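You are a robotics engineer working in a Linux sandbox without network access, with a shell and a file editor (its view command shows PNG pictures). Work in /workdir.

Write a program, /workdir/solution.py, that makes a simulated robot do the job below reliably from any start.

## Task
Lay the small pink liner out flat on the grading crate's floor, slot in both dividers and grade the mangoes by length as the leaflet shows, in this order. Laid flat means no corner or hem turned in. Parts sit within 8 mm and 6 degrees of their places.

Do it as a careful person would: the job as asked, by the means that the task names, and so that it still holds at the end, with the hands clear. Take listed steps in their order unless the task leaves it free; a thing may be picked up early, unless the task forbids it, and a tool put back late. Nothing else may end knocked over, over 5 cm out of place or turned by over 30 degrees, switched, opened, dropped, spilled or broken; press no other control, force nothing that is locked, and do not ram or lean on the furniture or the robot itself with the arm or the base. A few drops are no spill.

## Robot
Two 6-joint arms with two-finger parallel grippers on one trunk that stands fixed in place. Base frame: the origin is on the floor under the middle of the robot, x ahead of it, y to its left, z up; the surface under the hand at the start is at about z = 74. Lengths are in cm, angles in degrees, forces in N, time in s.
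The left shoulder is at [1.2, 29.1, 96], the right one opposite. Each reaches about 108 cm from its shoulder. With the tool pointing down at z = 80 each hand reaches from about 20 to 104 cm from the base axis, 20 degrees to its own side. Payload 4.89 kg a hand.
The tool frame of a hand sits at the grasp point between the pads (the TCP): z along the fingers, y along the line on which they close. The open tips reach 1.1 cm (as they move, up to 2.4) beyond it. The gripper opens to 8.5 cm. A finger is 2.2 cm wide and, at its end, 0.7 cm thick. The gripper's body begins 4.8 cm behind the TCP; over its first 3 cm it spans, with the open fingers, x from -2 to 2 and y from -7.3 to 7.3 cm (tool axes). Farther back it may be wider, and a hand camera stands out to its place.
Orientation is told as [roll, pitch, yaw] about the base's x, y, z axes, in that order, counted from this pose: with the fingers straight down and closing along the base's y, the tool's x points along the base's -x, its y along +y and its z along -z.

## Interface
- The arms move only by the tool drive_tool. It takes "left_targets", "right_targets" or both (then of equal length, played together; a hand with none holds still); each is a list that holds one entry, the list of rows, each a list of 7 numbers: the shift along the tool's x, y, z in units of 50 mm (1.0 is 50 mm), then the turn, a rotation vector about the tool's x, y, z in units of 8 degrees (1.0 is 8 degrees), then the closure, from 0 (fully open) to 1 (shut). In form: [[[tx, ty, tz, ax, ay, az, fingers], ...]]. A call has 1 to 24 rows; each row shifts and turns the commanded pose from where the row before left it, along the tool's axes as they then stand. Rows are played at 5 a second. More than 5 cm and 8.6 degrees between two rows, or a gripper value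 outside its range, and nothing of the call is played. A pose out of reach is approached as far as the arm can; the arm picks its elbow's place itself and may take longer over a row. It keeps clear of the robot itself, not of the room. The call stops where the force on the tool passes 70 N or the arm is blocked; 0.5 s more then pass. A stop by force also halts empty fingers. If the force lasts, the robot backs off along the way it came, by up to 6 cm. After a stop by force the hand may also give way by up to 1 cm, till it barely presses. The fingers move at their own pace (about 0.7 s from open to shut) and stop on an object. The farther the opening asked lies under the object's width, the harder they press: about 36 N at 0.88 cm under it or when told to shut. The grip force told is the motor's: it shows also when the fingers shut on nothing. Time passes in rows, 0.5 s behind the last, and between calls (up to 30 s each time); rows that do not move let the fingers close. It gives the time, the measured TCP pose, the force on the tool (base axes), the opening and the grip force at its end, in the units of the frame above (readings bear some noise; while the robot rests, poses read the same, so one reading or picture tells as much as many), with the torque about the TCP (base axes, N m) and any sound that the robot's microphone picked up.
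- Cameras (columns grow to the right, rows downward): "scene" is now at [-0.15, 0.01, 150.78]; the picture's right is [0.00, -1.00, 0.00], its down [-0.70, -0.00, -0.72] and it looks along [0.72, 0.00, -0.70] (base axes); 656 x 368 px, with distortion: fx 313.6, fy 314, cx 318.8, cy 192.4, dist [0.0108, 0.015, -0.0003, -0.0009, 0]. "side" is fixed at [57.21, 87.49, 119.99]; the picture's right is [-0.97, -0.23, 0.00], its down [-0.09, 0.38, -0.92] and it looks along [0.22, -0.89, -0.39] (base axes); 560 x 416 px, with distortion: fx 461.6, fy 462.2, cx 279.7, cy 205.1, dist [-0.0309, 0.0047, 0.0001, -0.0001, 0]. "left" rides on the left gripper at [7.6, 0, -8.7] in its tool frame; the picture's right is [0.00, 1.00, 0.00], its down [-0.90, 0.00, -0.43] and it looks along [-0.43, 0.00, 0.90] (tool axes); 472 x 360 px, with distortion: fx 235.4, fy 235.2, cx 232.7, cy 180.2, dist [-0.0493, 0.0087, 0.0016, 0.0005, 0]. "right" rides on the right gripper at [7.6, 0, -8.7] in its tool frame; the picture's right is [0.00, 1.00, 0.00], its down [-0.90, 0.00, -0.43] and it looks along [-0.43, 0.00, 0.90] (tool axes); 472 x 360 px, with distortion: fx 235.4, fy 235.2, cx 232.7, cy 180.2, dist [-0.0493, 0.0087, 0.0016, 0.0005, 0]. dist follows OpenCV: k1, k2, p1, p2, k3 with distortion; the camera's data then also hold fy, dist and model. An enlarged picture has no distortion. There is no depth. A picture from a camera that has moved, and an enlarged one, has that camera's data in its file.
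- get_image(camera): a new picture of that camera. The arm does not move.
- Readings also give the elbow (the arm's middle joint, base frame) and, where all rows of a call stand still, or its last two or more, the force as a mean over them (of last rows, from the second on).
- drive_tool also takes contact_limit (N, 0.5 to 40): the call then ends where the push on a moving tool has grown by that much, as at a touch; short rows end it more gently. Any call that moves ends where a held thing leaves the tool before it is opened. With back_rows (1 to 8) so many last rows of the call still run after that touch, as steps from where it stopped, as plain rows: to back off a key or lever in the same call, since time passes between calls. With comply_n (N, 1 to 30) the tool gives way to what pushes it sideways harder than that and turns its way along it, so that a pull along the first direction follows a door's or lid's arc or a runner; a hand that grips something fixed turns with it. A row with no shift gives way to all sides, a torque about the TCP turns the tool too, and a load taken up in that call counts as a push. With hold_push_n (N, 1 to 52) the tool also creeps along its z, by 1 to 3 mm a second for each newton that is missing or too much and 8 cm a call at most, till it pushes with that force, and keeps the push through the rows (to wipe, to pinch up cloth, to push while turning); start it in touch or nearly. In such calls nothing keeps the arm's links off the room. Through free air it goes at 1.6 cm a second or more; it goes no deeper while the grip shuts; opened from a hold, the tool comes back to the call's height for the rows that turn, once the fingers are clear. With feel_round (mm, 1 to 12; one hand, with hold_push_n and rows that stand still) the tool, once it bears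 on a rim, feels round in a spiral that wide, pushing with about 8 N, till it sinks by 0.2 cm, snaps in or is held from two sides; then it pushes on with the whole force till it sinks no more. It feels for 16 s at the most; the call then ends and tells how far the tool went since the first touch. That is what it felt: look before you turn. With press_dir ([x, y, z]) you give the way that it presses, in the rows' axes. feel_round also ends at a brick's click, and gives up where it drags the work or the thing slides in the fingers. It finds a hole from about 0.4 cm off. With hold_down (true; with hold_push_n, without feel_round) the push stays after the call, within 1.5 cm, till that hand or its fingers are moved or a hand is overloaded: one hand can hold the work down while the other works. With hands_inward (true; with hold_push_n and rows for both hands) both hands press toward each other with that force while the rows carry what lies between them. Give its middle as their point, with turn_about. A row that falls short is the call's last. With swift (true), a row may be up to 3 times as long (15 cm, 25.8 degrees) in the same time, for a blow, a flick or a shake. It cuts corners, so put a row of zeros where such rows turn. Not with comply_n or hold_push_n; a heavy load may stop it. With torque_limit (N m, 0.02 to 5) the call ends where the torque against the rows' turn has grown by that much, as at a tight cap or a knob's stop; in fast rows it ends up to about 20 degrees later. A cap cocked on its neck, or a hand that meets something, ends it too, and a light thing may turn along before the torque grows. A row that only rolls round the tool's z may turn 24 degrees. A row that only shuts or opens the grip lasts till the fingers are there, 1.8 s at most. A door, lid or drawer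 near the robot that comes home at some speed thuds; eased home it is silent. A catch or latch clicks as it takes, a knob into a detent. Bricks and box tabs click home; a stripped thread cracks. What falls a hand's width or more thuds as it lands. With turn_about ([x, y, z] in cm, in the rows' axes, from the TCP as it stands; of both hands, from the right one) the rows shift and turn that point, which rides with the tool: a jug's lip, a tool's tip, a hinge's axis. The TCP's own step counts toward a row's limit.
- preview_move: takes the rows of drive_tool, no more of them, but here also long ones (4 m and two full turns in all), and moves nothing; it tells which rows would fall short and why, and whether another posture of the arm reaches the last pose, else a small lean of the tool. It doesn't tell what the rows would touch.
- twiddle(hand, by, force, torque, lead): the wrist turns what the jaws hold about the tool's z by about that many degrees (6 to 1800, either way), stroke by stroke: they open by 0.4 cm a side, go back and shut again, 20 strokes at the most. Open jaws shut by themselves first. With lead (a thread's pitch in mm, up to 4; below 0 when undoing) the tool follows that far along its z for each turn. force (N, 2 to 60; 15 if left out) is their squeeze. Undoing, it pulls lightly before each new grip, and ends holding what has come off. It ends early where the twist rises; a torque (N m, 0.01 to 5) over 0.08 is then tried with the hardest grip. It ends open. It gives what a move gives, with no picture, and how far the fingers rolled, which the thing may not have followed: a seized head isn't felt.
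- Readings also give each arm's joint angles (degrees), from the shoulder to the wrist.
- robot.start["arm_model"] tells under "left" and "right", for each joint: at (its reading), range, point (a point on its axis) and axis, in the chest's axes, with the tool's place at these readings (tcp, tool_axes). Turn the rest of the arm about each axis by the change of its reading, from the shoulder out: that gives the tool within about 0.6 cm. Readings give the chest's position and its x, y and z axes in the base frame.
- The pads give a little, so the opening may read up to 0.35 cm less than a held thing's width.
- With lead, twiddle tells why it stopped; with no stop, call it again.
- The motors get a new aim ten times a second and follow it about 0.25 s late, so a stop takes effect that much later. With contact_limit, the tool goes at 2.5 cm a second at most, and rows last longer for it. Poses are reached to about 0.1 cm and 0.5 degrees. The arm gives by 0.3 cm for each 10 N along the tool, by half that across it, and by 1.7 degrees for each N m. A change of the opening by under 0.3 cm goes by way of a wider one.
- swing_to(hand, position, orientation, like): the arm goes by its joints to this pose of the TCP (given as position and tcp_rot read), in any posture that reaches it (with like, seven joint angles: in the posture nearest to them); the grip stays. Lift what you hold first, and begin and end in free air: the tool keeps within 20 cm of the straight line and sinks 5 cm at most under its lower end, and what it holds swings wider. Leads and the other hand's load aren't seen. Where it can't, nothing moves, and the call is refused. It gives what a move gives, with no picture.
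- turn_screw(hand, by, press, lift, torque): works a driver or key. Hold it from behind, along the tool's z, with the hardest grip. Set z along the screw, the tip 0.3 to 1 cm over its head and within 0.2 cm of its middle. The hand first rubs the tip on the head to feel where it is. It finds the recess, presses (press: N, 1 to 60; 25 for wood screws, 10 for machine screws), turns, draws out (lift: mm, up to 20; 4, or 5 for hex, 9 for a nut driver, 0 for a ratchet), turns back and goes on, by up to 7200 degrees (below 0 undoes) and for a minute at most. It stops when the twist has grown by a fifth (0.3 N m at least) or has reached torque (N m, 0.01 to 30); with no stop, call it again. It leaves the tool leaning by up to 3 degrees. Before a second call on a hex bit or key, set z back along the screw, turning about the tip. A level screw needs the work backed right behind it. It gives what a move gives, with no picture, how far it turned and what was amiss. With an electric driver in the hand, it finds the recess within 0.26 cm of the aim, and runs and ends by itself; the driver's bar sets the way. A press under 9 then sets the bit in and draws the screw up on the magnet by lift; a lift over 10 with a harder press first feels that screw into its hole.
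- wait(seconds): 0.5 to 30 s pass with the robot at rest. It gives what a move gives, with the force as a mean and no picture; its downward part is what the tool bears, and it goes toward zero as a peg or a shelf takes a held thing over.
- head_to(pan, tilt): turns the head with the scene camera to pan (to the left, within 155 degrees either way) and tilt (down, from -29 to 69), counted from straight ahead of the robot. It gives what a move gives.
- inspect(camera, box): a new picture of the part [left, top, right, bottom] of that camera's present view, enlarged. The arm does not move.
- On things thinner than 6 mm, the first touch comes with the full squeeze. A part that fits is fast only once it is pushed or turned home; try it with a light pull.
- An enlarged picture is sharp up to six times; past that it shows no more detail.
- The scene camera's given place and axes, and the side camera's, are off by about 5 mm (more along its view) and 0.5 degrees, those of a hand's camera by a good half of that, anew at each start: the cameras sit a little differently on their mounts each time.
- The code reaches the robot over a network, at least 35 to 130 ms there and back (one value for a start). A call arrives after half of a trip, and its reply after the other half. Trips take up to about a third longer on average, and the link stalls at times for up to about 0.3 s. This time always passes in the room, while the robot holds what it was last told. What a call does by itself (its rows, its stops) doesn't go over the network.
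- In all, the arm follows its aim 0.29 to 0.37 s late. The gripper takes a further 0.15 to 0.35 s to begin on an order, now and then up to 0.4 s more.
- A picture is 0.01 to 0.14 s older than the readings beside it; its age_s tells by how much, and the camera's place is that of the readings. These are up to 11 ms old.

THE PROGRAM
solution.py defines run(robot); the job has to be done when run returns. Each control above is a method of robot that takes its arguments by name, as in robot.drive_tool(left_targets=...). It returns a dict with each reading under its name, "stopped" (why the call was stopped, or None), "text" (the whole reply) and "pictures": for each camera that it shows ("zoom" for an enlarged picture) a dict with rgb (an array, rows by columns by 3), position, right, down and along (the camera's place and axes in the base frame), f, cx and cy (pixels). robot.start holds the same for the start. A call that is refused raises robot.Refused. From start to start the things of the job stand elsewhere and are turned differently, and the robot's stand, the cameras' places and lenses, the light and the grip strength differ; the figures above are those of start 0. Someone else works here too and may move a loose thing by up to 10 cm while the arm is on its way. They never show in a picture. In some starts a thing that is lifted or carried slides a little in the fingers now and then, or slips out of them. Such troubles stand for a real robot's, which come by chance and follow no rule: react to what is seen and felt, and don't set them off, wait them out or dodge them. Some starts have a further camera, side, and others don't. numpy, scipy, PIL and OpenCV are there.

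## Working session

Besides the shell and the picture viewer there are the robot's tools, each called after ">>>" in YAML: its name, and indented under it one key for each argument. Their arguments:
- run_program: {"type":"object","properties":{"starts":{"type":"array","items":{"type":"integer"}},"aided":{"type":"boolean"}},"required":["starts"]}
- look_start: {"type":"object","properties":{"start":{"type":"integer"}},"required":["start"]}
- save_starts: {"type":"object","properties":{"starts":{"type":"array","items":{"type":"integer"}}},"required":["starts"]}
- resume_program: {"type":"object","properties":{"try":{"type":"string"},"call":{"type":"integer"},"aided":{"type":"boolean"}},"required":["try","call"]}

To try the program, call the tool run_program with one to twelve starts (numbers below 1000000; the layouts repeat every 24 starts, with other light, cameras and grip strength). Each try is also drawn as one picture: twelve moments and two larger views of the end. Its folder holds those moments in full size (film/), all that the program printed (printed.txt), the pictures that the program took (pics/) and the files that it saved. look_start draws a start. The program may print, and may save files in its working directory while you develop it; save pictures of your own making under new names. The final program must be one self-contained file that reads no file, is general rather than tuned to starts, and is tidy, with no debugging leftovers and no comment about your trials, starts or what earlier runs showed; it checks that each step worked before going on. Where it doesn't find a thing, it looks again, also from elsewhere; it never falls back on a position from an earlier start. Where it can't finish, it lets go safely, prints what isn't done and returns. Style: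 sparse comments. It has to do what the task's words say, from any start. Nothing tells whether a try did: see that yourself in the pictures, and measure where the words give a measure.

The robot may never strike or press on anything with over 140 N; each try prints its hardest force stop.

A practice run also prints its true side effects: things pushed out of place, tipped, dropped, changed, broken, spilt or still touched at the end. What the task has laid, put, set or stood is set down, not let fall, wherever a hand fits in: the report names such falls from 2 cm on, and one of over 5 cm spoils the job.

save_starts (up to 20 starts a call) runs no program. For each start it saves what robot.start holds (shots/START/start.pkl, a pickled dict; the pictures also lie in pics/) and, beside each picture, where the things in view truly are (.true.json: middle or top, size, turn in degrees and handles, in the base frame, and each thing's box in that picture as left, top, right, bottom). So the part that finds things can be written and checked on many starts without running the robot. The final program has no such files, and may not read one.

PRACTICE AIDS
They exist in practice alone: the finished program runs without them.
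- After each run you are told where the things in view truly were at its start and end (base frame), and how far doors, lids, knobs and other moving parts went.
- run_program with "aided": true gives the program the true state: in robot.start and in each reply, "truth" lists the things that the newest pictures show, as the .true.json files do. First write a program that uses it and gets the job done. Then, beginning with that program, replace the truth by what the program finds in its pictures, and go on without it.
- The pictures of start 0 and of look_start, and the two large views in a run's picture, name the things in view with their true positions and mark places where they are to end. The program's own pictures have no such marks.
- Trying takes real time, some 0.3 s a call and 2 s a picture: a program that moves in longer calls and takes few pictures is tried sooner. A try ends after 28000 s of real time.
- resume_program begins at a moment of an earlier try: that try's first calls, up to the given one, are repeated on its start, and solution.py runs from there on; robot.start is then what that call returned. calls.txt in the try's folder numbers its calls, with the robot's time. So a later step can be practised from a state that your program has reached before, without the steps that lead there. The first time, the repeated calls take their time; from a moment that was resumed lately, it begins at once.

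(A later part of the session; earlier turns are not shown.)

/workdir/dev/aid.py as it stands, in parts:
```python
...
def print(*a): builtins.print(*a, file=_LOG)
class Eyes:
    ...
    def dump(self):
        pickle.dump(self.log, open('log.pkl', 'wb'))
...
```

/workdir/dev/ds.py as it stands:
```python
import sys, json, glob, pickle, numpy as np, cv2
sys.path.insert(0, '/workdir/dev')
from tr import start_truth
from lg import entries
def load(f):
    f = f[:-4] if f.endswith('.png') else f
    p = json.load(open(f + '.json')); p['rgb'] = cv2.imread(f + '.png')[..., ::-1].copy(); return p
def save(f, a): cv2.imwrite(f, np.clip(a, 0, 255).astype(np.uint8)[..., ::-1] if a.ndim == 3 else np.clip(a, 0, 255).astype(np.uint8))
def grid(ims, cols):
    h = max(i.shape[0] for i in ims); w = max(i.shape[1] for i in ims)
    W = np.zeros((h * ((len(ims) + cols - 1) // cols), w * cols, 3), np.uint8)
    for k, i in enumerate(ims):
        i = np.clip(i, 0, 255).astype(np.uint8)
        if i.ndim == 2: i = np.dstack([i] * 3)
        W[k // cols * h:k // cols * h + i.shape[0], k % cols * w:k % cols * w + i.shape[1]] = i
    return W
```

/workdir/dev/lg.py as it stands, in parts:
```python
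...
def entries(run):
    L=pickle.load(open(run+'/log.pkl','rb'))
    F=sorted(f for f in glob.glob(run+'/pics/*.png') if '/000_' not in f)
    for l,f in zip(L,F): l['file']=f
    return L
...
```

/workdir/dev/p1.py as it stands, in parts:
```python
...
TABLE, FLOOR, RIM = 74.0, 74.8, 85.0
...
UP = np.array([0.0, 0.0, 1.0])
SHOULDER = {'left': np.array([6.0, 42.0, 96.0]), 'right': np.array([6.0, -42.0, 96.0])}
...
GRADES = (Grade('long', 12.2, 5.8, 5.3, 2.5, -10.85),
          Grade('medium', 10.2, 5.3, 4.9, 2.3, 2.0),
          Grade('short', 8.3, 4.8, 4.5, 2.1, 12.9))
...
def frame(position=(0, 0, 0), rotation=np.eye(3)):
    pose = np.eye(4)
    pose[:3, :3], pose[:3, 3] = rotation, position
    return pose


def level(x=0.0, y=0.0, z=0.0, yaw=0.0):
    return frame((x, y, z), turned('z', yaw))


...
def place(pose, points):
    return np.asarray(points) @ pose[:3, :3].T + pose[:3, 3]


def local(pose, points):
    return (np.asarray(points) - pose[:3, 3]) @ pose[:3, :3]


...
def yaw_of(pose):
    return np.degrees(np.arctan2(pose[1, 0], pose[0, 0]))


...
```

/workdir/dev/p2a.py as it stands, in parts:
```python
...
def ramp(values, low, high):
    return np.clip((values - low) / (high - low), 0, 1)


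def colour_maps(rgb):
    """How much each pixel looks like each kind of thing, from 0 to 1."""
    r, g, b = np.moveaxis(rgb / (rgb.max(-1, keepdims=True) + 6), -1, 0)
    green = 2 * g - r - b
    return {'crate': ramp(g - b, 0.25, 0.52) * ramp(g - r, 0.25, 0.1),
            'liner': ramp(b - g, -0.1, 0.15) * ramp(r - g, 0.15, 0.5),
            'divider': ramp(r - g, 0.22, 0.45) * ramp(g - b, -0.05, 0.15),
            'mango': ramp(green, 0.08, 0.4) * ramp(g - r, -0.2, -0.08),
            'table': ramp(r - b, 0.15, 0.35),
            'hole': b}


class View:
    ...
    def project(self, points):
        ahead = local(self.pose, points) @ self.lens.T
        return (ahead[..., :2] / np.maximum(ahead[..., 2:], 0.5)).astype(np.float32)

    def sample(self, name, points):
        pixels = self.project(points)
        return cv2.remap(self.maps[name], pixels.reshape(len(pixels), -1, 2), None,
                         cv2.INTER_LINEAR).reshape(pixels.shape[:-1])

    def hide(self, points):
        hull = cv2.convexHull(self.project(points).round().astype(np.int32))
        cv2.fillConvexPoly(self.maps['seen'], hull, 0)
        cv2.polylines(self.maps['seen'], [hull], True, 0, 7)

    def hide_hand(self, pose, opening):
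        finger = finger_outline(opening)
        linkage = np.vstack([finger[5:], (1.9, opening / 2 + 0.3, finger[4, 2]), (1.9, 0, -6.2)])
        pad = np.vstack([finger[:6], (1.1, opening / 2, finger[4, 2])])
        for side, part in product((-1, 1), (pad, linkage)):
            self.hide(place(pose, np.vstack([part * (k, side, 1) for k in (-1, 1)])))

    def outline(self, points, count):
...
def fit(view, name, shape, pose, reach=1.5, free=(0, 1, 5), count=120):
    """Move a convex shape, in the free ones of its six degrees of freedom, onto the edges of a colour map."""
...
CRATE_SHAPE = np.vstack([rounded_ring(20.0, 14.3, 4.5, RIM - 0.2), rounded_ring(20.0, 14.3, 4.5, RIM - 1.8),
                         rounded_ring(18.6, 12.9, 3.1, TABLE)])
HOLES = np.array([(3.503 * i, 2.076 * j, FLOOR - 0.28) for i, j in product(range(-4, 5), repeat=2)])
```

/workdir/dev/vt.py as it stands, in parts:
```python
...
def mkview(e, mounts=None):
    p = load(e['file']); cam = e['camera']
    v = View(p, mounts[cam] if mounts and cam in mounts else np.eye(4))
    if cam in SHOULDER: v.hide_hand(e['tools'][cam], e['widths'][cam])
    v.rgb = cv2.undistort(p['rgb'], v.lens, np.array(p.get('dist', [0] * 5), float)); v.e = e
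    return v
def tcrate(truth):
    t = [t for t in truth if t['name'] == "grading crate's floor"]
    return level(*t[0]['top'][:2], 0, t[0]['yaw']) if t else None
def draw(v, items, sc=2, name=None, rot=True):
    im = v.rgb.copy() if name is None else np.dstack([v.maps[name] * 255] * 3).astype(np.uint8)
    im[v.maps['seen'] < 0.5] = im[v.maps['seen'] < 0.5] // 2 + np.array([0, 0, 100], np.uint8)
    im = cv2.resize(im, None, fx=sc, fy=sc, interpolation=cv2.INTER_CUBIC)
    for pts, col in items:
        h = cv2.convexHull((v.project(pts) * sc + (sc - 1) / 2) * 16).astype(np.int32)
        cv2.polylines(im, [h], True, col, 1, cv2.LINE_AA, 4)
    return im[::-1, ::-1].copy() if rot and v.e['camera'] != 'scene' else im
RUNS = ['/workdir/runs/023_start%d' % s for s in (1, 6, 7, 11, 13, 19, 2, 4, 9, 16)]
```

View /workdir/dev/m.png

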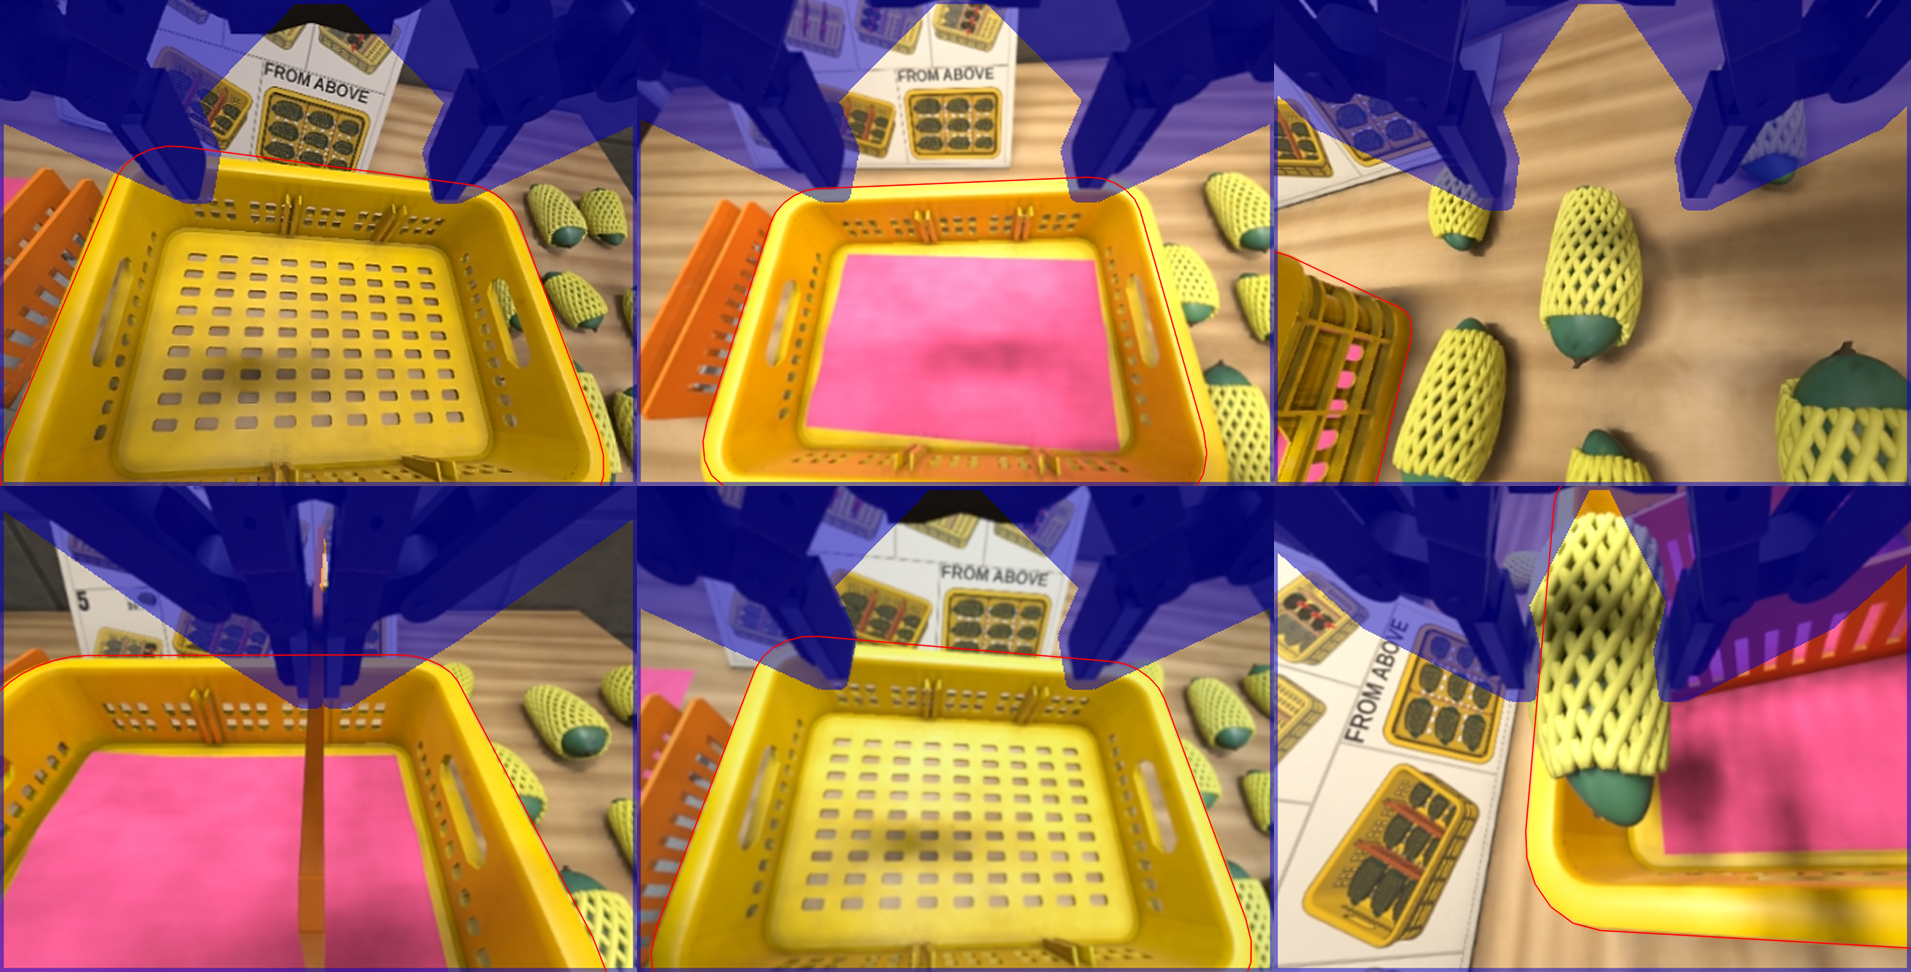

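```bash
cd /workdir; python3 - <<'E'
import re
s=open('dev/p2a.py').read()
s=s.replace("""        linkage = np.vstack([finger[5:], (1.9, opening / 2 + 0.3, finger[4, 2]), (1.9, 0, -6.2)])
        pad = np.vstack([finger[:6], (1.1, opening / 2, finger[4, 2])])
        for side, part in product((-1, 1), (pad, linkage)):
            self.hide(place(pose, np.vstack([part * (k, side, 1) for k in (-1, 1)])))
""","""        linkage = np.vstack([finger[5:], (1.9, opening / 2 + 0.3, finger[4, 2]), (1.9, 0.8, -8)])
        pad = np.vstack([finger[:5], (1.1, opening / 2, finger[4, 2]), (1.1, *finger[5, 1:])])
        palm = np.array([(1.9, 0, -5.5), (1.9, 3, -5.5), (1.9, 3, -8), (1.9, 0, -8)])
        for side, part in product((-1, 1), (pad, linkage, palm)):
            self.hide(place(pose, np.vstack([part * (k, side, 1) for k in (-1, 1)])))
""")
open('dev/p2a.py','w').write(s)
E
cat > dev/p2b.py <<'E'


def floor_holes(view, crate):
    """The holes in the crate's floor that a view shows, and the pixels at their middles."""
    def contrast(pose):
        return view.sample('hole', place(pose, HOLES + [[(0, 0, 0)], [(0, 1.04, 0)], [(1.75, 0, 0)]])).mean(1) @ (2, -1, -1)

    for shifts, turns in ((np.linspace(-3, 3, 13), (-3, 0, 3)), ((-0.3, 0, 0.3), (-1.5, -0.7, 0, 0.7, 1.5))):
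        crate = max((crate @ level(x, y, 0, yaw) for x, y, yaw in product(shifts, shifts, turns)), key=contrast)
    patch = np.array(list(product(np.linspace(-1.5, 1.5, 25), np.linspace(-0.9, 0.9, 19), [0])))
    middles = HOLES
    for _ in range(3):
        points = place(crate, middles[:, None] + patch)
        values = view.sample('hole', points)
        low, high = np.percentile(values, (25, 92), axis=1, keepdims=True)
        weights = ramp((values - low) / (high - low + 1e-3), 0.3, 0.7) + 1e-6
        middles = middles + weights @ patch / weights.sum(1, keepdims=True)
    good = (view.sample('seen', points).min(1) > 0.99) & ((high - low)[:, 0] > 0.1)
    good &= np.linalg.norm(middles - HOLES, axis=1) < 0.7
    return HOLES[good], view.project(place(crate, middles[good]))


def calibrate(views, crate):
    """Crate pose and each hand camera's error of mounting, from (hand, view) pairs over the empty crate."""
    found = [floor_holes(view, fit(view, 'crate', CRATE_SHAPE, crate, 2.5).pose) for _, view in views]

    def unpack(values):
        mounts = {hand: frame(v[:3], Rotation.from_rotvec(v[3:], degrees=True).as_matrix())
                  for hand, v in zip(SHOULDER, values[3:].reshape(2, 6))}
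        return crate @ level(values[0], values[1], 0, values[2]), mounts

    def errors(values):
        pose, mounts = unpack(values)
        parts = [values[3:]]
        for (hand, view), (holes, pixels) in zip(views, found):
            ahead = local(view.given @ mounts[hand], place(pose, holes)) @ view.lens.T
            parts.append((ahead[:, :2] / ahead[:, 2:] - pixels).ravel())
        return np.concatenate(parts)

    result = least_squares(errors, np.zeros(15), loss='cauchy', f_scale=0.7)
    return (*unpack(result.x), [len(h) for h, _ in found], np.median(np.abs(result.fun)), result.x)
E
python3 - <<'E'
import sys; sys.path.insert(0,'dev')
from vt import *
M={}
for r in RUNS:
    E=[e for e in entries(r) if e['tag']=='cal']
    if not E: continue
    V=[(e['camera'],mkview(e)) for e in E]; C=tcrate(E[0]['truth'])
    t=time.time(); pose,m,n,res,x=calibrate(V,C@level(0.7,-0.7,0,1.5)); M[r]=m
    print(r[-7:],'%.1fs'%(time.time()-t),local(C,pose[:3,3]).round(2)[:2],round(yaw_of(pose)-yaw_of(C),2),n,res.round(2),x[3:9].round(2),x[9:].round(2))
pickle.dump(M,open('dev/mounts.pkl','wb'))
E
```

```text
_start1 0.6s [-0.15 -0.06] 0.61 [81, 60, 63, 63, 81] 0.13 [-0.66  0.13  0.09 -0.53  1.01 -0.46] [-0.09 -0.36 -0.41  0.15  0.35 -0.24]
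_start6 0.6s [ 1.43 -2.38] -1.36 [35, 51, 41, 35, 57] 0.44 [-1.35 -2.57 -1.78 -0.97 -0.32  1.29] [-1.29 -3.03 -1.14 -1.56 -0.51  1.03]
_start7 0.8s [0.   0.16] -2.96 [57, 60, 44, 48, 79] 0.32 [ 0.47 -0.23 -0.9  -0.57 -1.32  2.5 ] [-0.36 -0.54  0.32 -1.15 -0.6   3.04]
start11 0.7s [-0.05 -0.07] 0.77 [81, 60, 61, 61, 81] 0.19 [-0.57  0.33  0.09  0.3   1.   -0.56] [ 0.19  0.12  0.08  0.15  0.43 -0.93]
start13 0.7s [0.6  0.49] 78.1 [79, 60, 60, 54, 77] 0.68 [ -7.75  -6.35  -0.08 -17.13  22.69 -72.93] [ -0.53  -1.47   0.17  -2.08  18.88 -75.71]
start19 0.6s [ 1.02 -1.54] -37.9 [81, 59, 61, 60, 81] 0.8 [  5.94  -0.3    0.25  -1.35 -20.72  32.15] [  5.02  -2.     0.22  -3.23 -18.24  33.89]
_start2 0.5s [ 1.47 -2.51] -0.23 [81, 60, 56] 0.19 [-1.72 -2.14 -1.33 -0.63  0.4   0.29] [-4.43  3.84  0.29 -0.05 -0.02  0.09]
_start4 0.4s [-0.02 -0.01] -0.22 [76, 59, 57] 0.16 [ 0.02  0.03 -0.43 -0.18  0.18  0.2 ] [ 0.89 -2.97 -0.8   0.25  0.32  0.43]
_start9 0.4s [-0.05  0.08] -0.23 [81, 60, 62] 0.11 [-0.26  0.4  -0.08 -0.33  0.2   0.16] [ 1.63 -3.17 -0.74  0.31 -0.03  0.15]
start16 0.3s [-3.45  3.45] -0.21 [21, 14] 0.19 [2.49 1.46 0.74 0.11 0.93 0.18] [ 0.  0.  0.  0. -0. -0.]
```

```bash
cd /workdir; python3 - <<'E'
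import sys; sys.path.insert(0,'dev')
from vt import *
ims=[]
for r in (1,2,6,9):
    E=[e for e in entries(RUNS[r]) if e['tag']=='cal'][:2]
    for e in E:
        v=mkview(e); C=tcrate(e['truth'])
        f=fit(v,'crate',CRATE_SHAPE,C@level(.7,-.7,0,1.5),2.5)
        h,px=floor_holes(v,f.pose)
        print(r,local(C,f.pose[:3,3]).round(2),round(yaw_of(f.pose)-yaw_of(C),2),round(f.support,2),len(h),(px-v.project(place(C,h))).mean(0).round(1))
        im=draw(v,[(place(f.pose,CRATE_SHAPE),(255,0,0))],1,rot=False)
        for p in px: cv2.circle(im,tuple(int(round(a)) for a in p),1,(255,0,0),-1)
        ims+=[im,draw(v,[],1,'hole',rot=False)] if e is E[0] else [im,draw(v,[],1,'crate',rot=False)]
save('dev/m.png',grid(ims,4))
E
```

```text
1 [ 0.01 -1.29  0.  ] 1.08 0.43 35 [-1.3  0.7]
1 [0.45 0.09 0.  ] 0.0 0.56 51 [-11.3  28.3]
2 [0.18 0.18 0.  ] 0.31 0.71 57 [-0.7  2.3]
2 [ 0.13 -0.37  0.  ] 0.66 0.65 60 [-0.2  1.7]
6 [ 0.18 -0.12  0.  ] 1.63 0.46 81 [-0.6 -3.2]
6 [-0.41  0.17  0.  ] -0.77 0.55 60 [-12.1  25.6]
9 [-0.08  0.49  0.  ] -0.23 0.42 21 [ 3.6 13.1]
9 [-0.24 -0.18  0.  ] 10.34 0.08 14 [  9.9 -30. ]
```

View /workdir/dev/m.png

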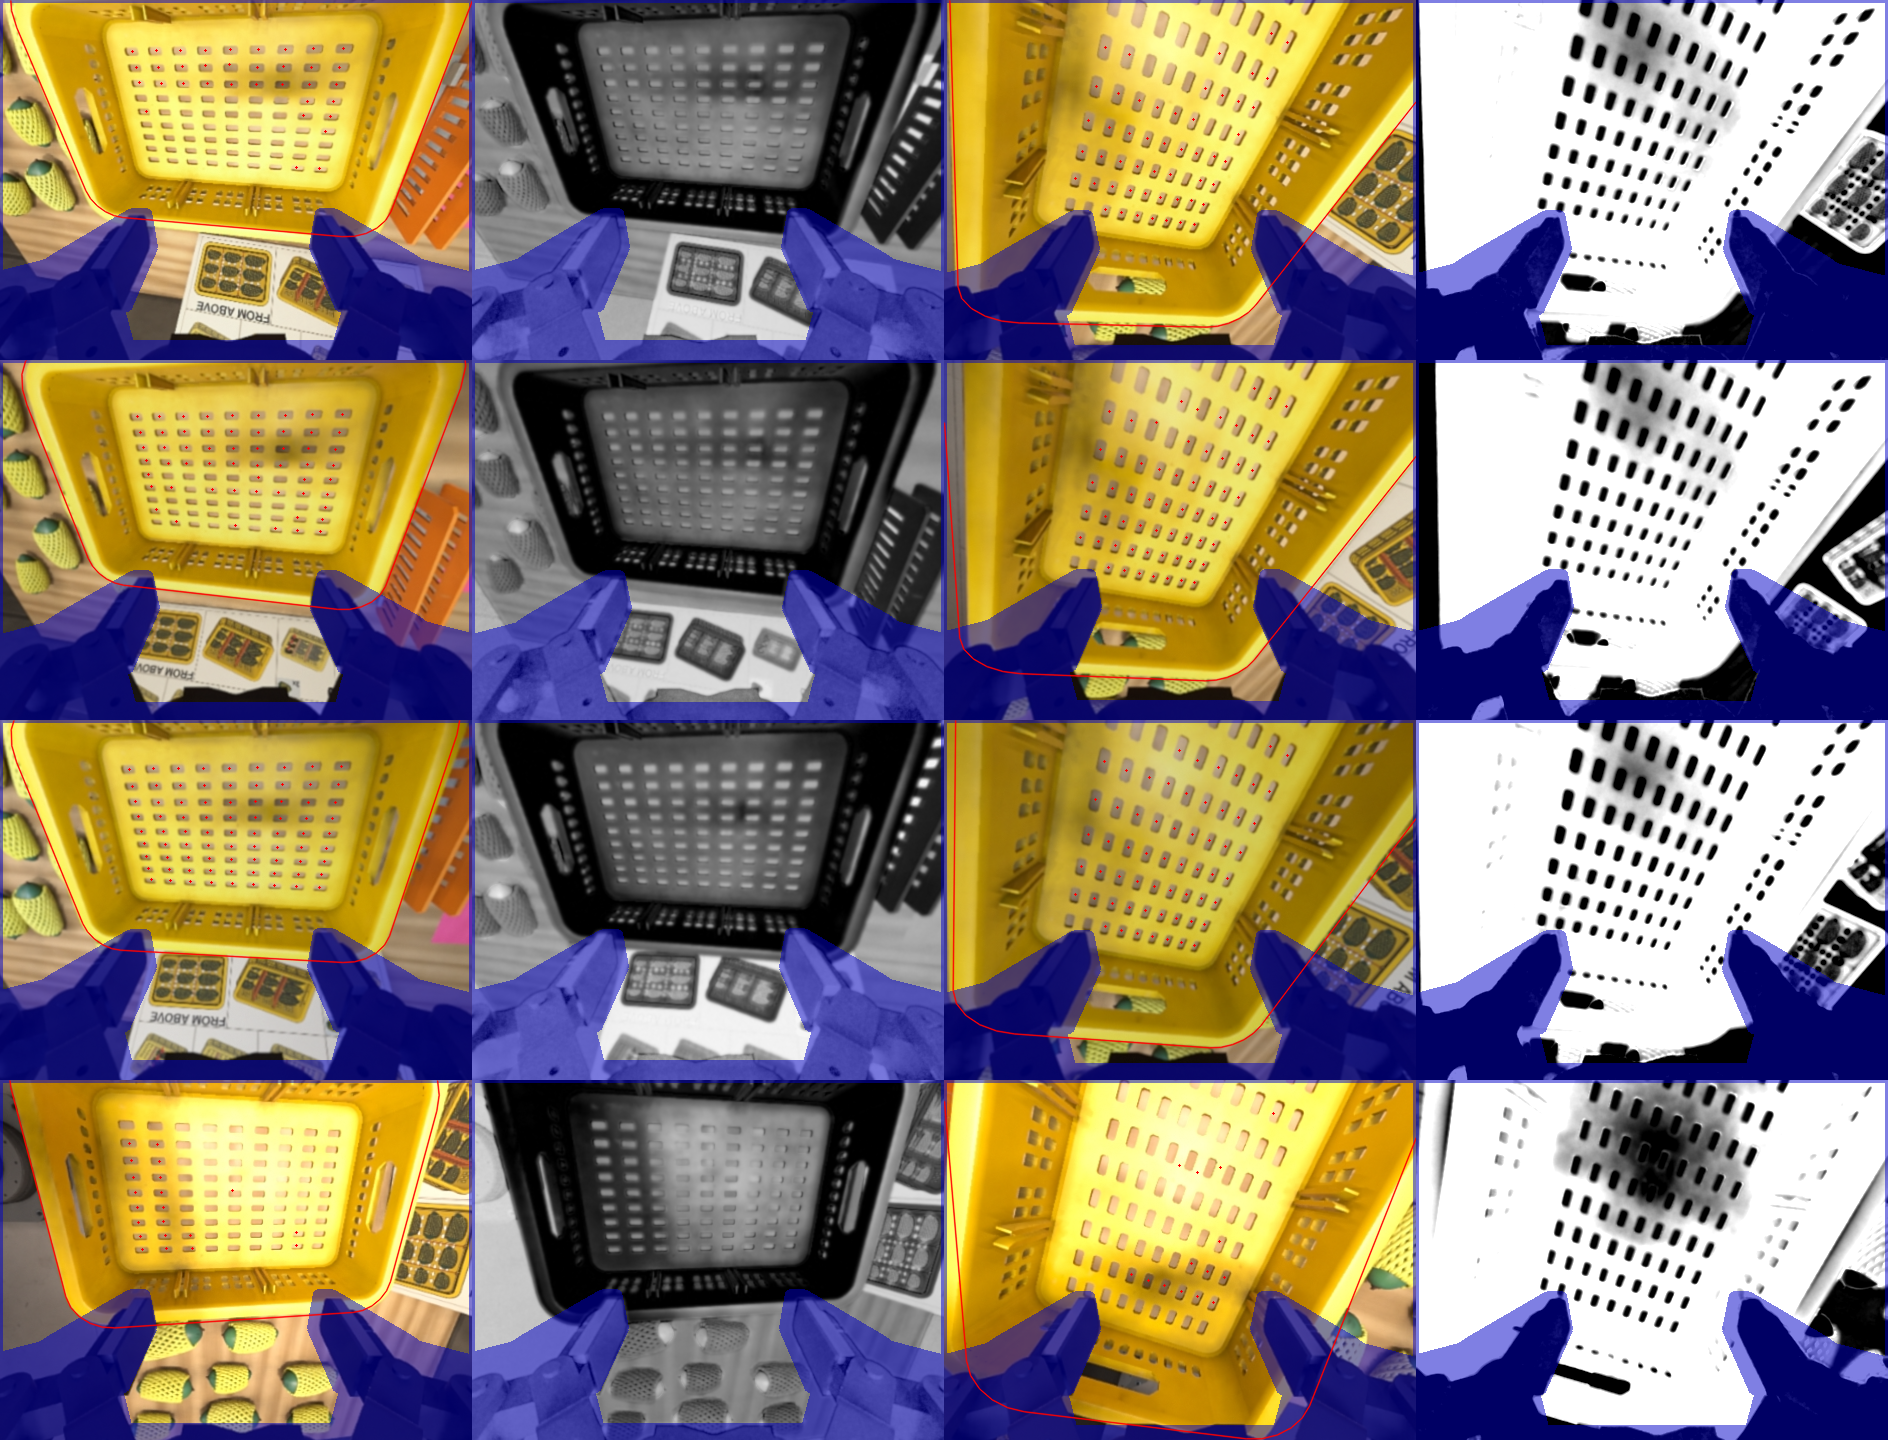

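```bash
cd /workdir; sed -i "s/            'hole': b}/            'hole': -np.log(np.maximum(2 * rgb[..., 1] - rgb[..., 2], 20))}/" dev/p2a.py
cat > dev/p2b.py <<'E'


def floor_holes(view, crate):
    """The holes in the crate's floor that a view shows, and the pixels at their middles."""
    cells = np.array(list(product(range(-5, 6), range(-5, 6), [0])))
    inner = np.abs(cells).max(1) < 5
    grid = cells * HOLE_PITCH + (FLOOR - 0.28) * UP
    cross = grid[:, None] + np.array([(0, 0, 0), (0, 0.5, 0), (0, -0.5, 0), (0.5, 0, 0), (-0.5, 0, 0)]) * HOLE_PITCH

    def match(pose):
        points = place(pose, cross)
        contrast = view.sample('hole', points) @ (1, -0.25, -0.25, -0.25, -0.25)
        return (np.clip(contrast, -0.1, 0.3) * view.sample('seen', points).min(1)) @ (2 * inner - 1)

    for shifts, turns in ((np.linspace(-3, 3, 13), (-3, 0, 3)), ((-0.3, 0, 0.3), (-1.5, -0.7, 0, 0.7, 1.5))):
        crate = max((crate @ level(x, y, 0, yaw) for x, y, yaw in product(shifts, shifts, turns)), key=match)
    patch = np.array(list(product(np.linspace(-1.5, 1.5, 25), np.linspace(-0.9, 0.9, 19), [0])))
    middles = holes = grid[inner]
    for _ in range(3):
        points = place(crate, middles[:, None] + patch)
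        values = view.sample('hole', points)
        low, high = np.percentile(values, (25, 92), axis=1, keepdims=True)
        weights = ramp((values - low) / (high - low + 1e-3), 0.3, 0.7) + 1e-6
        middles = middles + weights @ patch / weights.sum(1, keepdims=True)
    good = (view.sample('seen', points).min(1) > 0.99) & ((high - low)[:, 0] > 0.12)
    good &= np.linalg.norm(middles - holes, axis=1) < 0.7
    return holes[good], view.project(place(crate, middles[good]))


def calibrate(views, crate):
    """Crate pose and each hand camera's error of mounting, from (hand, view) pairs over the empty crate."""
    found = [floor_holes(view, crate) for _, view in views]

    def unpack(values):
        mounts = {hand: frame(v[:3], Rotation.from_rotvec(v[3:], degrees=True).as_matrix())
                  for hand, v in zip(SHOULDER, values[3:].reshape(2, 6))}
        return crate @ level(values[0], values[1], 0, values[2]), mounts

    def errors(values):
        pose, mounts = unpack(values)
        parts = [values[3:] / 0.35]
        for (hand, view), (holes, pixels) in zip(views, found):
            ahead = local(view.given @ mounts[hand], place(pose, holes)) @ view.lens.T
            parts.append(0.25 * np.arcsinh((ahead[:, :2] / ahead[:, 2:] - pixels).ravel() / 0.3))
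        return np.concatenate(parts)

    result = least_squares(errors, np.zeros(15))
    return (*unpack(result.x), [len(h) for h, _ in found], np.median(np.abs(result.fun)) * 1.2, result.x)
E
sed -i 's/^HOLES = .*/HOLE_PITCH = np.array([3.503, 2.076, 0.0])/' dev/p2a.py
cat > dev/t_cal.py <<'E'
import sys; sys.path.insert(0,'dev')
from vt import *
M=pickle.load(open('dev/mounts.pkl','rb'))
for r in (sys.argv[1:] or RUNS):
    E=[e for e in entries(r) if e['tag']=='cal']
    if not E: continue
    V=[(e['camera'],mkview(e)) for e in E]; C=tcrate(E[0]['truth'])
    t=time.time(); pose,m,n,res,x=calibrate(V,C@level(0.7,-0.7,0,1.5)); M[os.path.basename(r)]=m
    print(r[-7:],'%.1fs'%(time.time()-t),local(C,pose[:3,3]).round(2)[:2],round(yaw_of(pose)-yaw_of(C),2),n,res.round(2),x[3:9].round(2),x[9:].round(2))
pickle.dump(M,open('dev/mounts.pkl','wb'))
E
python3 dev/t_cal.py
```

```text
_start1 0.4s [-0.13 -0.07] 0.01 [81, 50, 62, 62, 80] 0.14 [ 0.1   0.11  0.42 -0.25 -0.11 -0.24] [-0.06 -0.38 -0.07  0.29  0.14  0.3 ]
_start6 0.4s [-0.06  0.06] -0.03 [81, 33, 60, 59, 81] 0.13 [ 0.04 -0.    0.13  0.27  0.33  0.15] [-0.    0.02  0.83  0.19  0.04 -0.11]
_start7 0.4s [-0.07  0.05] 0.05 [81, 59, 48, 60, 67] 0.17 [-0.29 -0.48 -0.51 -0.39  0.7   0.06] [-0.05 -0.06  0.85 -0.06 -0.09  0.07]
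start11 0.4s [ 0.01 -0.02] -0.07 [81, 59, 61, 61, 81] 0.15 [-0.5   0.22  0.33  0.31  0.64  0.27] [ 0.26 -0.07  0.44  0.06  0.01 -0.18]
start13 0.5s [-0.02  0.04] 0.19 [77, 58, 58, 55, 63] 0.12 [-0.12 -0.45  0.63 -0.63  0.24  0.14] [-0.17 -0.11  0.99  0.02 -0.03 -0.12]
start19 0.5s [-0.01  0.  ] 0.12 [81, 59, 61, 61, 78] 0.15 [-0.42 -0.13  0.3   0.12  0.7   0.36] [-0.39 -0.19  0.67  0.34  0.25 -0.15]
_start2 0.3s [ 1.82 -2.22] -0.22 [81, 55, 51] 0.21 [-1.04 -1.47 -0.47  0.46 -0.89 -0.24] [-1.52 -1.8  -0.81  0.86 -0.71 -0.16]
_start4 0.3s [ 0.28 -1.2 ] -0.07 [81, 59, 47] 0.17 [ 0.03 -0.88 -0.5   0.41 -0.09 -0.09] [-1.11 -0.15  0.38 -0.01 -0.47 -0.02]
_start9 0.3s [ 0.63 -1.46] -0.18 [81, 60, 61] 0.16 [-0.54 -0.8  -0.38  0.22 -0.25 -0.09] [-1.05 -0.13  0.47  0.05 -0.42 -0.03]
start16 0.2s [-0.13  0.06] -0.4 [79, 52] 0.12 [-0.19 -0.09  0.48 -0.18 -0.14 -0.04] [-0. -0. -0. -0.  0.  0.]
```

```bash
cd /workdir; python3 - <<'E'
import sys; sys.path.insert(0,'dev')
from vt import *
D=[]
for r in RUNS:
    E=[e for e in entries(r) if e['tag']=='cal']; C=tcrate(E[0]['truth'])
    for e in E:
        v=mkview(e); h,px=floor_holes(v,C@level(0.7,-0.7,0,1.5))
        d=(px-v.project(place(C,h))).mean(0)
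        if np.abs(d).max()>9: print('bad',e['file'],d); continue
        D.append((r+e['camera'],v,C,h,px))
keys=sorted({d[0] for d in D})
def err(x):
    out=[x[3:]/0.35]
    for k,v,C,h,px in D:
        m=x[3+6*keys.index(k):][:6]
        P=np.c_[h[:,0]*x[0]/3.503,h[:,1]*x[1]/2.076,0*h[:,0]+x[2]]
        a=local(v.given@frame(m[:3],Rotation.from_rotvec(m[3:],degrees=True).as_matrix()),place(C,P))@v.lens.T
        out.append(0.25*np.arcsinh((a[:,:2]/a[:,2:]-px).ravel()/0.3))
    return np.concatenate(out)
r=least_squares(err,np.r_[3.503,2.076,74.6,np.zeros(6*len(keys))]); print(r.x[:3]); m=r.x[3:].reshape(-1,6); print(m.round(2)); print(m.mean(0).round(2),m.std(0).round(2))
print(np.sqrt(np.diag(np.linalg.inv(r.jac.T@r.jac)))[:3])
E
```

```text
bad /workdir/runs/023_start1/pics/009_left.png [-8.12312  24.911541]
bad /workdir/runs/023_start2/pics/009_left.png [-11.175129  25.853619]
bad /workdir/runs/023_start2/pics/013_right.png [-8.026716 33.21585 ]
bad /workdir/runs/023_start4/pics/009_left.png [-12.088659  31.333015]
bad /workdir/runs/023_start9/pics/011_left.png [-9.140455 26.497847]
[ 3.49168437  2.06872267 75.08703203]
[[-0.12  0.38  0.04  0.2   0.08 -0.08]
 [ 0.18 -0.09 -0.02 -0.32  0.21 -0.17]
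 [-0.46 -0.21  0.24 -0.34  0.56  0.42]
 [-0.17  0.03  0.51  0.07 -0.09  0.08]
 [-0.33  0.29  0.12  0.24  0.08 -0.31]
 [-0.11  0.15 -0.03  0.19  0.13  0.25]
 [-0.41 -0.16  0.21  0.14  0.26 -0.02]
 [-0.21  0.39  0.11 -0.28 -0.02 -0.19]
 [ 0.06 -0.14 -0.44  0.3  -0.17  0.2 ]
 [ 0.09  0.37 -0.05 -0.2   0.02 -0.08]
 [ 0.12  0.16 -0.37  0.    0.08 -0.06]
 [-0.1   0.08 -0.02 -0.07 -0.05  0.05]
 [-0.03  0.31 -0.21  0.44  0.22  0.07]
 [-0.08  0.05  0.36 -0.01  0.13 -0.12]
 [ 0.03 -0.03 -0.87 -0.04  0.08 -0.15]
 [-0.04 -0.05  0.4  -0.23 -0.18  0.05]
 [-0.16  0.42 -0.17 -0.27  0.05 -0.11]
 [ 0.3  -0.1  -0.01  0.03  0.08 -0.06]]
[-0.08  0.1  -0.01 -0.01  0.08 -0.01] [0.19 0.21 0.32 0.22 0.17 0.17]
[0.00721075 0.00453892 0.05258833]
```

```bash
cd /workdir; python3 - <<'E'
s=open('dev/p2b.py').read()
s=s.replace("def floor_holes(view, crate):","def floor_holes(view, crate, reach):").replace("(FLOOR - 0.28)","(FLOOR + 0.1)")
s=s.replace("np.clip(contrast, -0.1, 0.3)","(np.clip(contrast, 0, 0.3) - 0.1)").replace("(np.linspace(-3, 3, 13), (-3, 0, 3))","(np.arange(-reach, reach + 0.1, 0.5), (-3, 0, 3))")
s=s.replace("return holes[good], view","return crate, holes[good], view")
s=s.replace("    found = [floor_holes(view, crate) for _, view in views]","    crate = floor_holes(views[0][1], crate, 3.0)[0]\n    found = [floor_holes(view, crate, 1.5)[1:] for _, view in views]")
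open('dev/p2b.py','w').write(s)
E
sed -i 's/^HOLE_PITCH = .*/HOLE_PITCH = np.array([3.497, 2.072, 0.0])/' dev/p2a.py; python3 dev/t_cal.py
python3 - <<'E'
import sys; sys.path.insert(0,'dev')
from vt import *
M=pickle.load(open('dev/mounts.pkl','rb'))
# rectified top views of mangoes at their true poses
rows={g.name:[] for g in GRADES}
for r in RUNS[:6]:
    for e in entries(r):
        if e['tag']!='mango': continue
        v=mkview(e,M[os.path.basename(r)])
        ms=[t for t in e['truth'] if 'mango' in t['name'] and 'centre' in t]
        t=min(ms,key=lambda t:np.hypot(*(np.array(t['centre'])-v.eye)[:2]))
        T=level(*t['centre'],t['yaw']); X,Y=np.meshgrid(np.arange(-7.5,7.5,0.05),np.arange(4,-4,-0.05))
        im=cv2.remap(v.rgb,v.project(place(T,np.stack([X,Y,0*X],-1))),None,cv2.INTER_CUBIC)
        g=[g for g in GRADES if t['name'].startswith(g.name)][0]
        cv2.rectangle(im,(int(150-g.length*10),int(80-g.width*10)),(int(150+g.length*10),int(80+g.width*10)),(255,0,0),1)
        cv2.putText(im,'%d %s'%(t['tilt'],local(T,v.eye).round()),(2,12),0,0.4,(0,0,255))
        rows[g.name].append(im)
print({k:len(v) for k,v in rows.items()})
save('dev/m.png',grid(rows['long'][:12]+rows['medium'][:12]+rows['short'][:12],6))
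E
```

```text
_start1 0.5s [-0.13 -0.06] 0.09 [81, 20, 62, 62, 63] 0.12 [-0.25  0.28  0.13 -0.28  0.25 -0.13] [-0.07 -0.37 -0.39  0.13  0.18  0.23]
_start6 0.4s [-0.05  0.04] 0.01 [81, 60, 60, 59, 81] 0.13 [-0.1   0.21 -0.15  0.33  0.41  0.14] [-0.08  0.03  0.5   0.    0.17 -0.11]
_start7 0.4s [-0.08  0.04] -0.01 [75, 62, 60, 60, 81] 0.12 [-0.05 -0.33 -0.79 -0.39  0.32 -0.05] [-0.09 -0.03  0.53 -0.18 -0.03  0.14]
start11 0.5s [ 0.02 -0.05] -0.08 [81, 59, 61, 59, 81] 0.13 [-0.34  0.4   0.12  0.39  0.35  0.14] [ 0.18 -0.06  0.11 -0.11  0.15 -0.12]
start13 0.5s [-0.01  0.04] 0.21 [81, 58, 57, 60, 70] 0.14 [-0.3  -0.39  0.33 -0.64  0.43  0.2 ] [-0.16 -0.03  0.67 -0.   -0.04 -0.14]
start19 0.5s [-0.01 -0.  ] 0.13 [81, 59, 61, 61, 81] 0.12 [-0.24  0.04  0.06  0.14  0.4   0.24] [-0.42 -0.17  0.35  0.2   0.32 -0.14]
_start2 0.3s [-0.09  0.06] -0.09 [81, 59, 61] 0.08 [ 0.21  0.33  0.07 -0.26 -0.02 -0.02] [-0.21  0.04 -0.68 -0.1  -0.13 -0.09]
_start4 0.3s [0.01 0.03] 0.03 [81, 59, 62] 0.1 [ 0.13  0.06 -0.31 -0.1   0.1  -0.09] [-0.09  0.04  0.12 -0.1  -0.01  0.07]
_start9 0.3s [-0.02  0.11] -0.1 [81, 59, 61] 0.09 [-0.15  0.41 -0.04 -0.33  0.07  0.  ] [ 0.39 -0.12  0.13  0.03  0.09  0.04]
start16 0.3s [-0.1   0.06] -0.4 [44, 59] 0.1 [-0.2   0.02  0.16 -0.19 -0.11 -0.03] [-0. -0. -0. -0. -0. -0.]
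{'long': 18, 'medium': 17, 'short': 10}
```

View /workdir/dev/m.png

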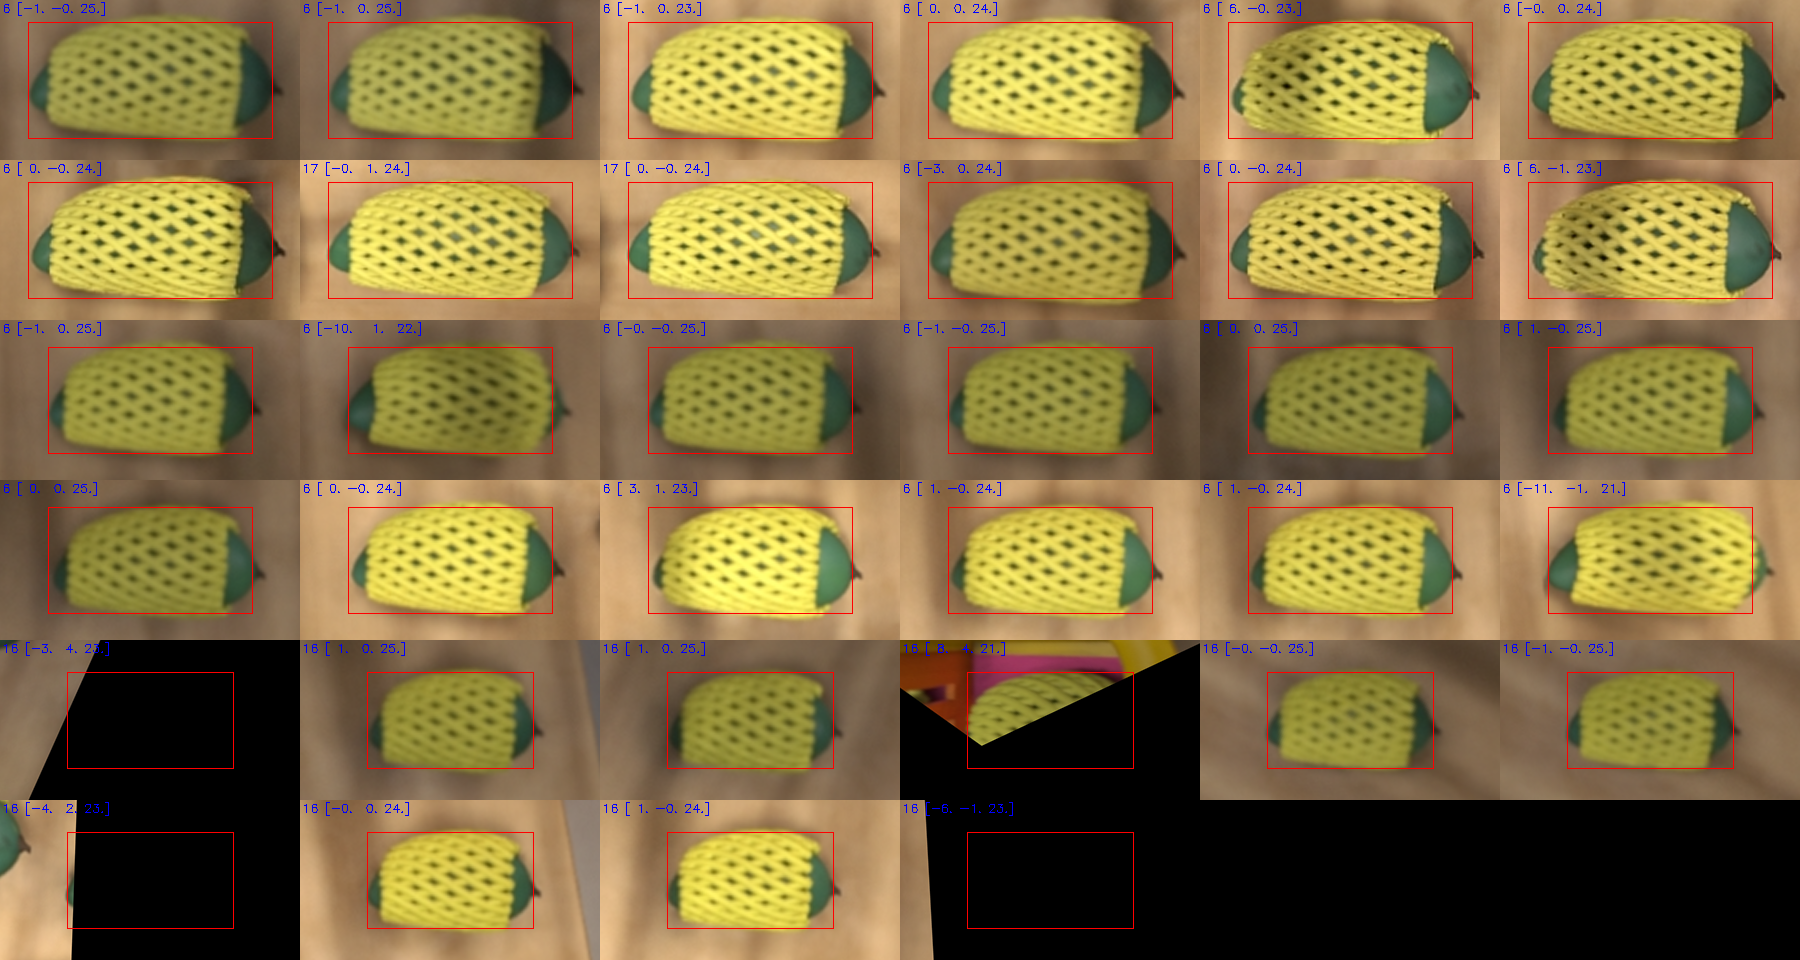

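```bash
cd /workdir; python3 - <<'E'
s=open('dev/p2a.py').read()
s=s.replace("""            'mango': ramp(green, 0.08, 0.4) * ramp(g - r, -0.2, -0.08),
""","""            'net': cv2.morphologyEx(ramp(g - b, 0.25, 0.48) * ramp(g - r, -0.2, -0.08), cv2.MORPH_CLOSE, np.ones((3, 3))),
            'skin': ramp(g - r, 0.0, 0.25) * ramp(g - b, -0.05, 0.08),
""").replace("    green = 2 * g - r - b\n","")
open('dev/p2a.py','w').write(s)
E
python3 - <<'E'
import sys; sys.path.insert(0,'dev')
from vt import *
M=pickle.load(open('dev/mounts.pkl','rb'))
ims=[]
for r,tag,k in ((0,'mango',0),(1,'bay',8),(2,'survey',0),(0,'bay',-1),(4,'bay',-1),(1,'held',0)):
    e=[e for e in entries(RUNS[r]) if e['tag']==tag][k]; v=mkview(e,M[os.path.basename(RUNS[r])])
    m=v.maps
    ims+=[v.rgb[::-1,::-1],(np.dstack([m['net']+m['divider']*.5,m['skin']+m['net'],m['liner']*.6+m['crate']*(1-m['net'])*.25])*255)[::-1,::-1]]
save('dev/m.png',grid(ims,4))
E
```

```text
(no output)
```

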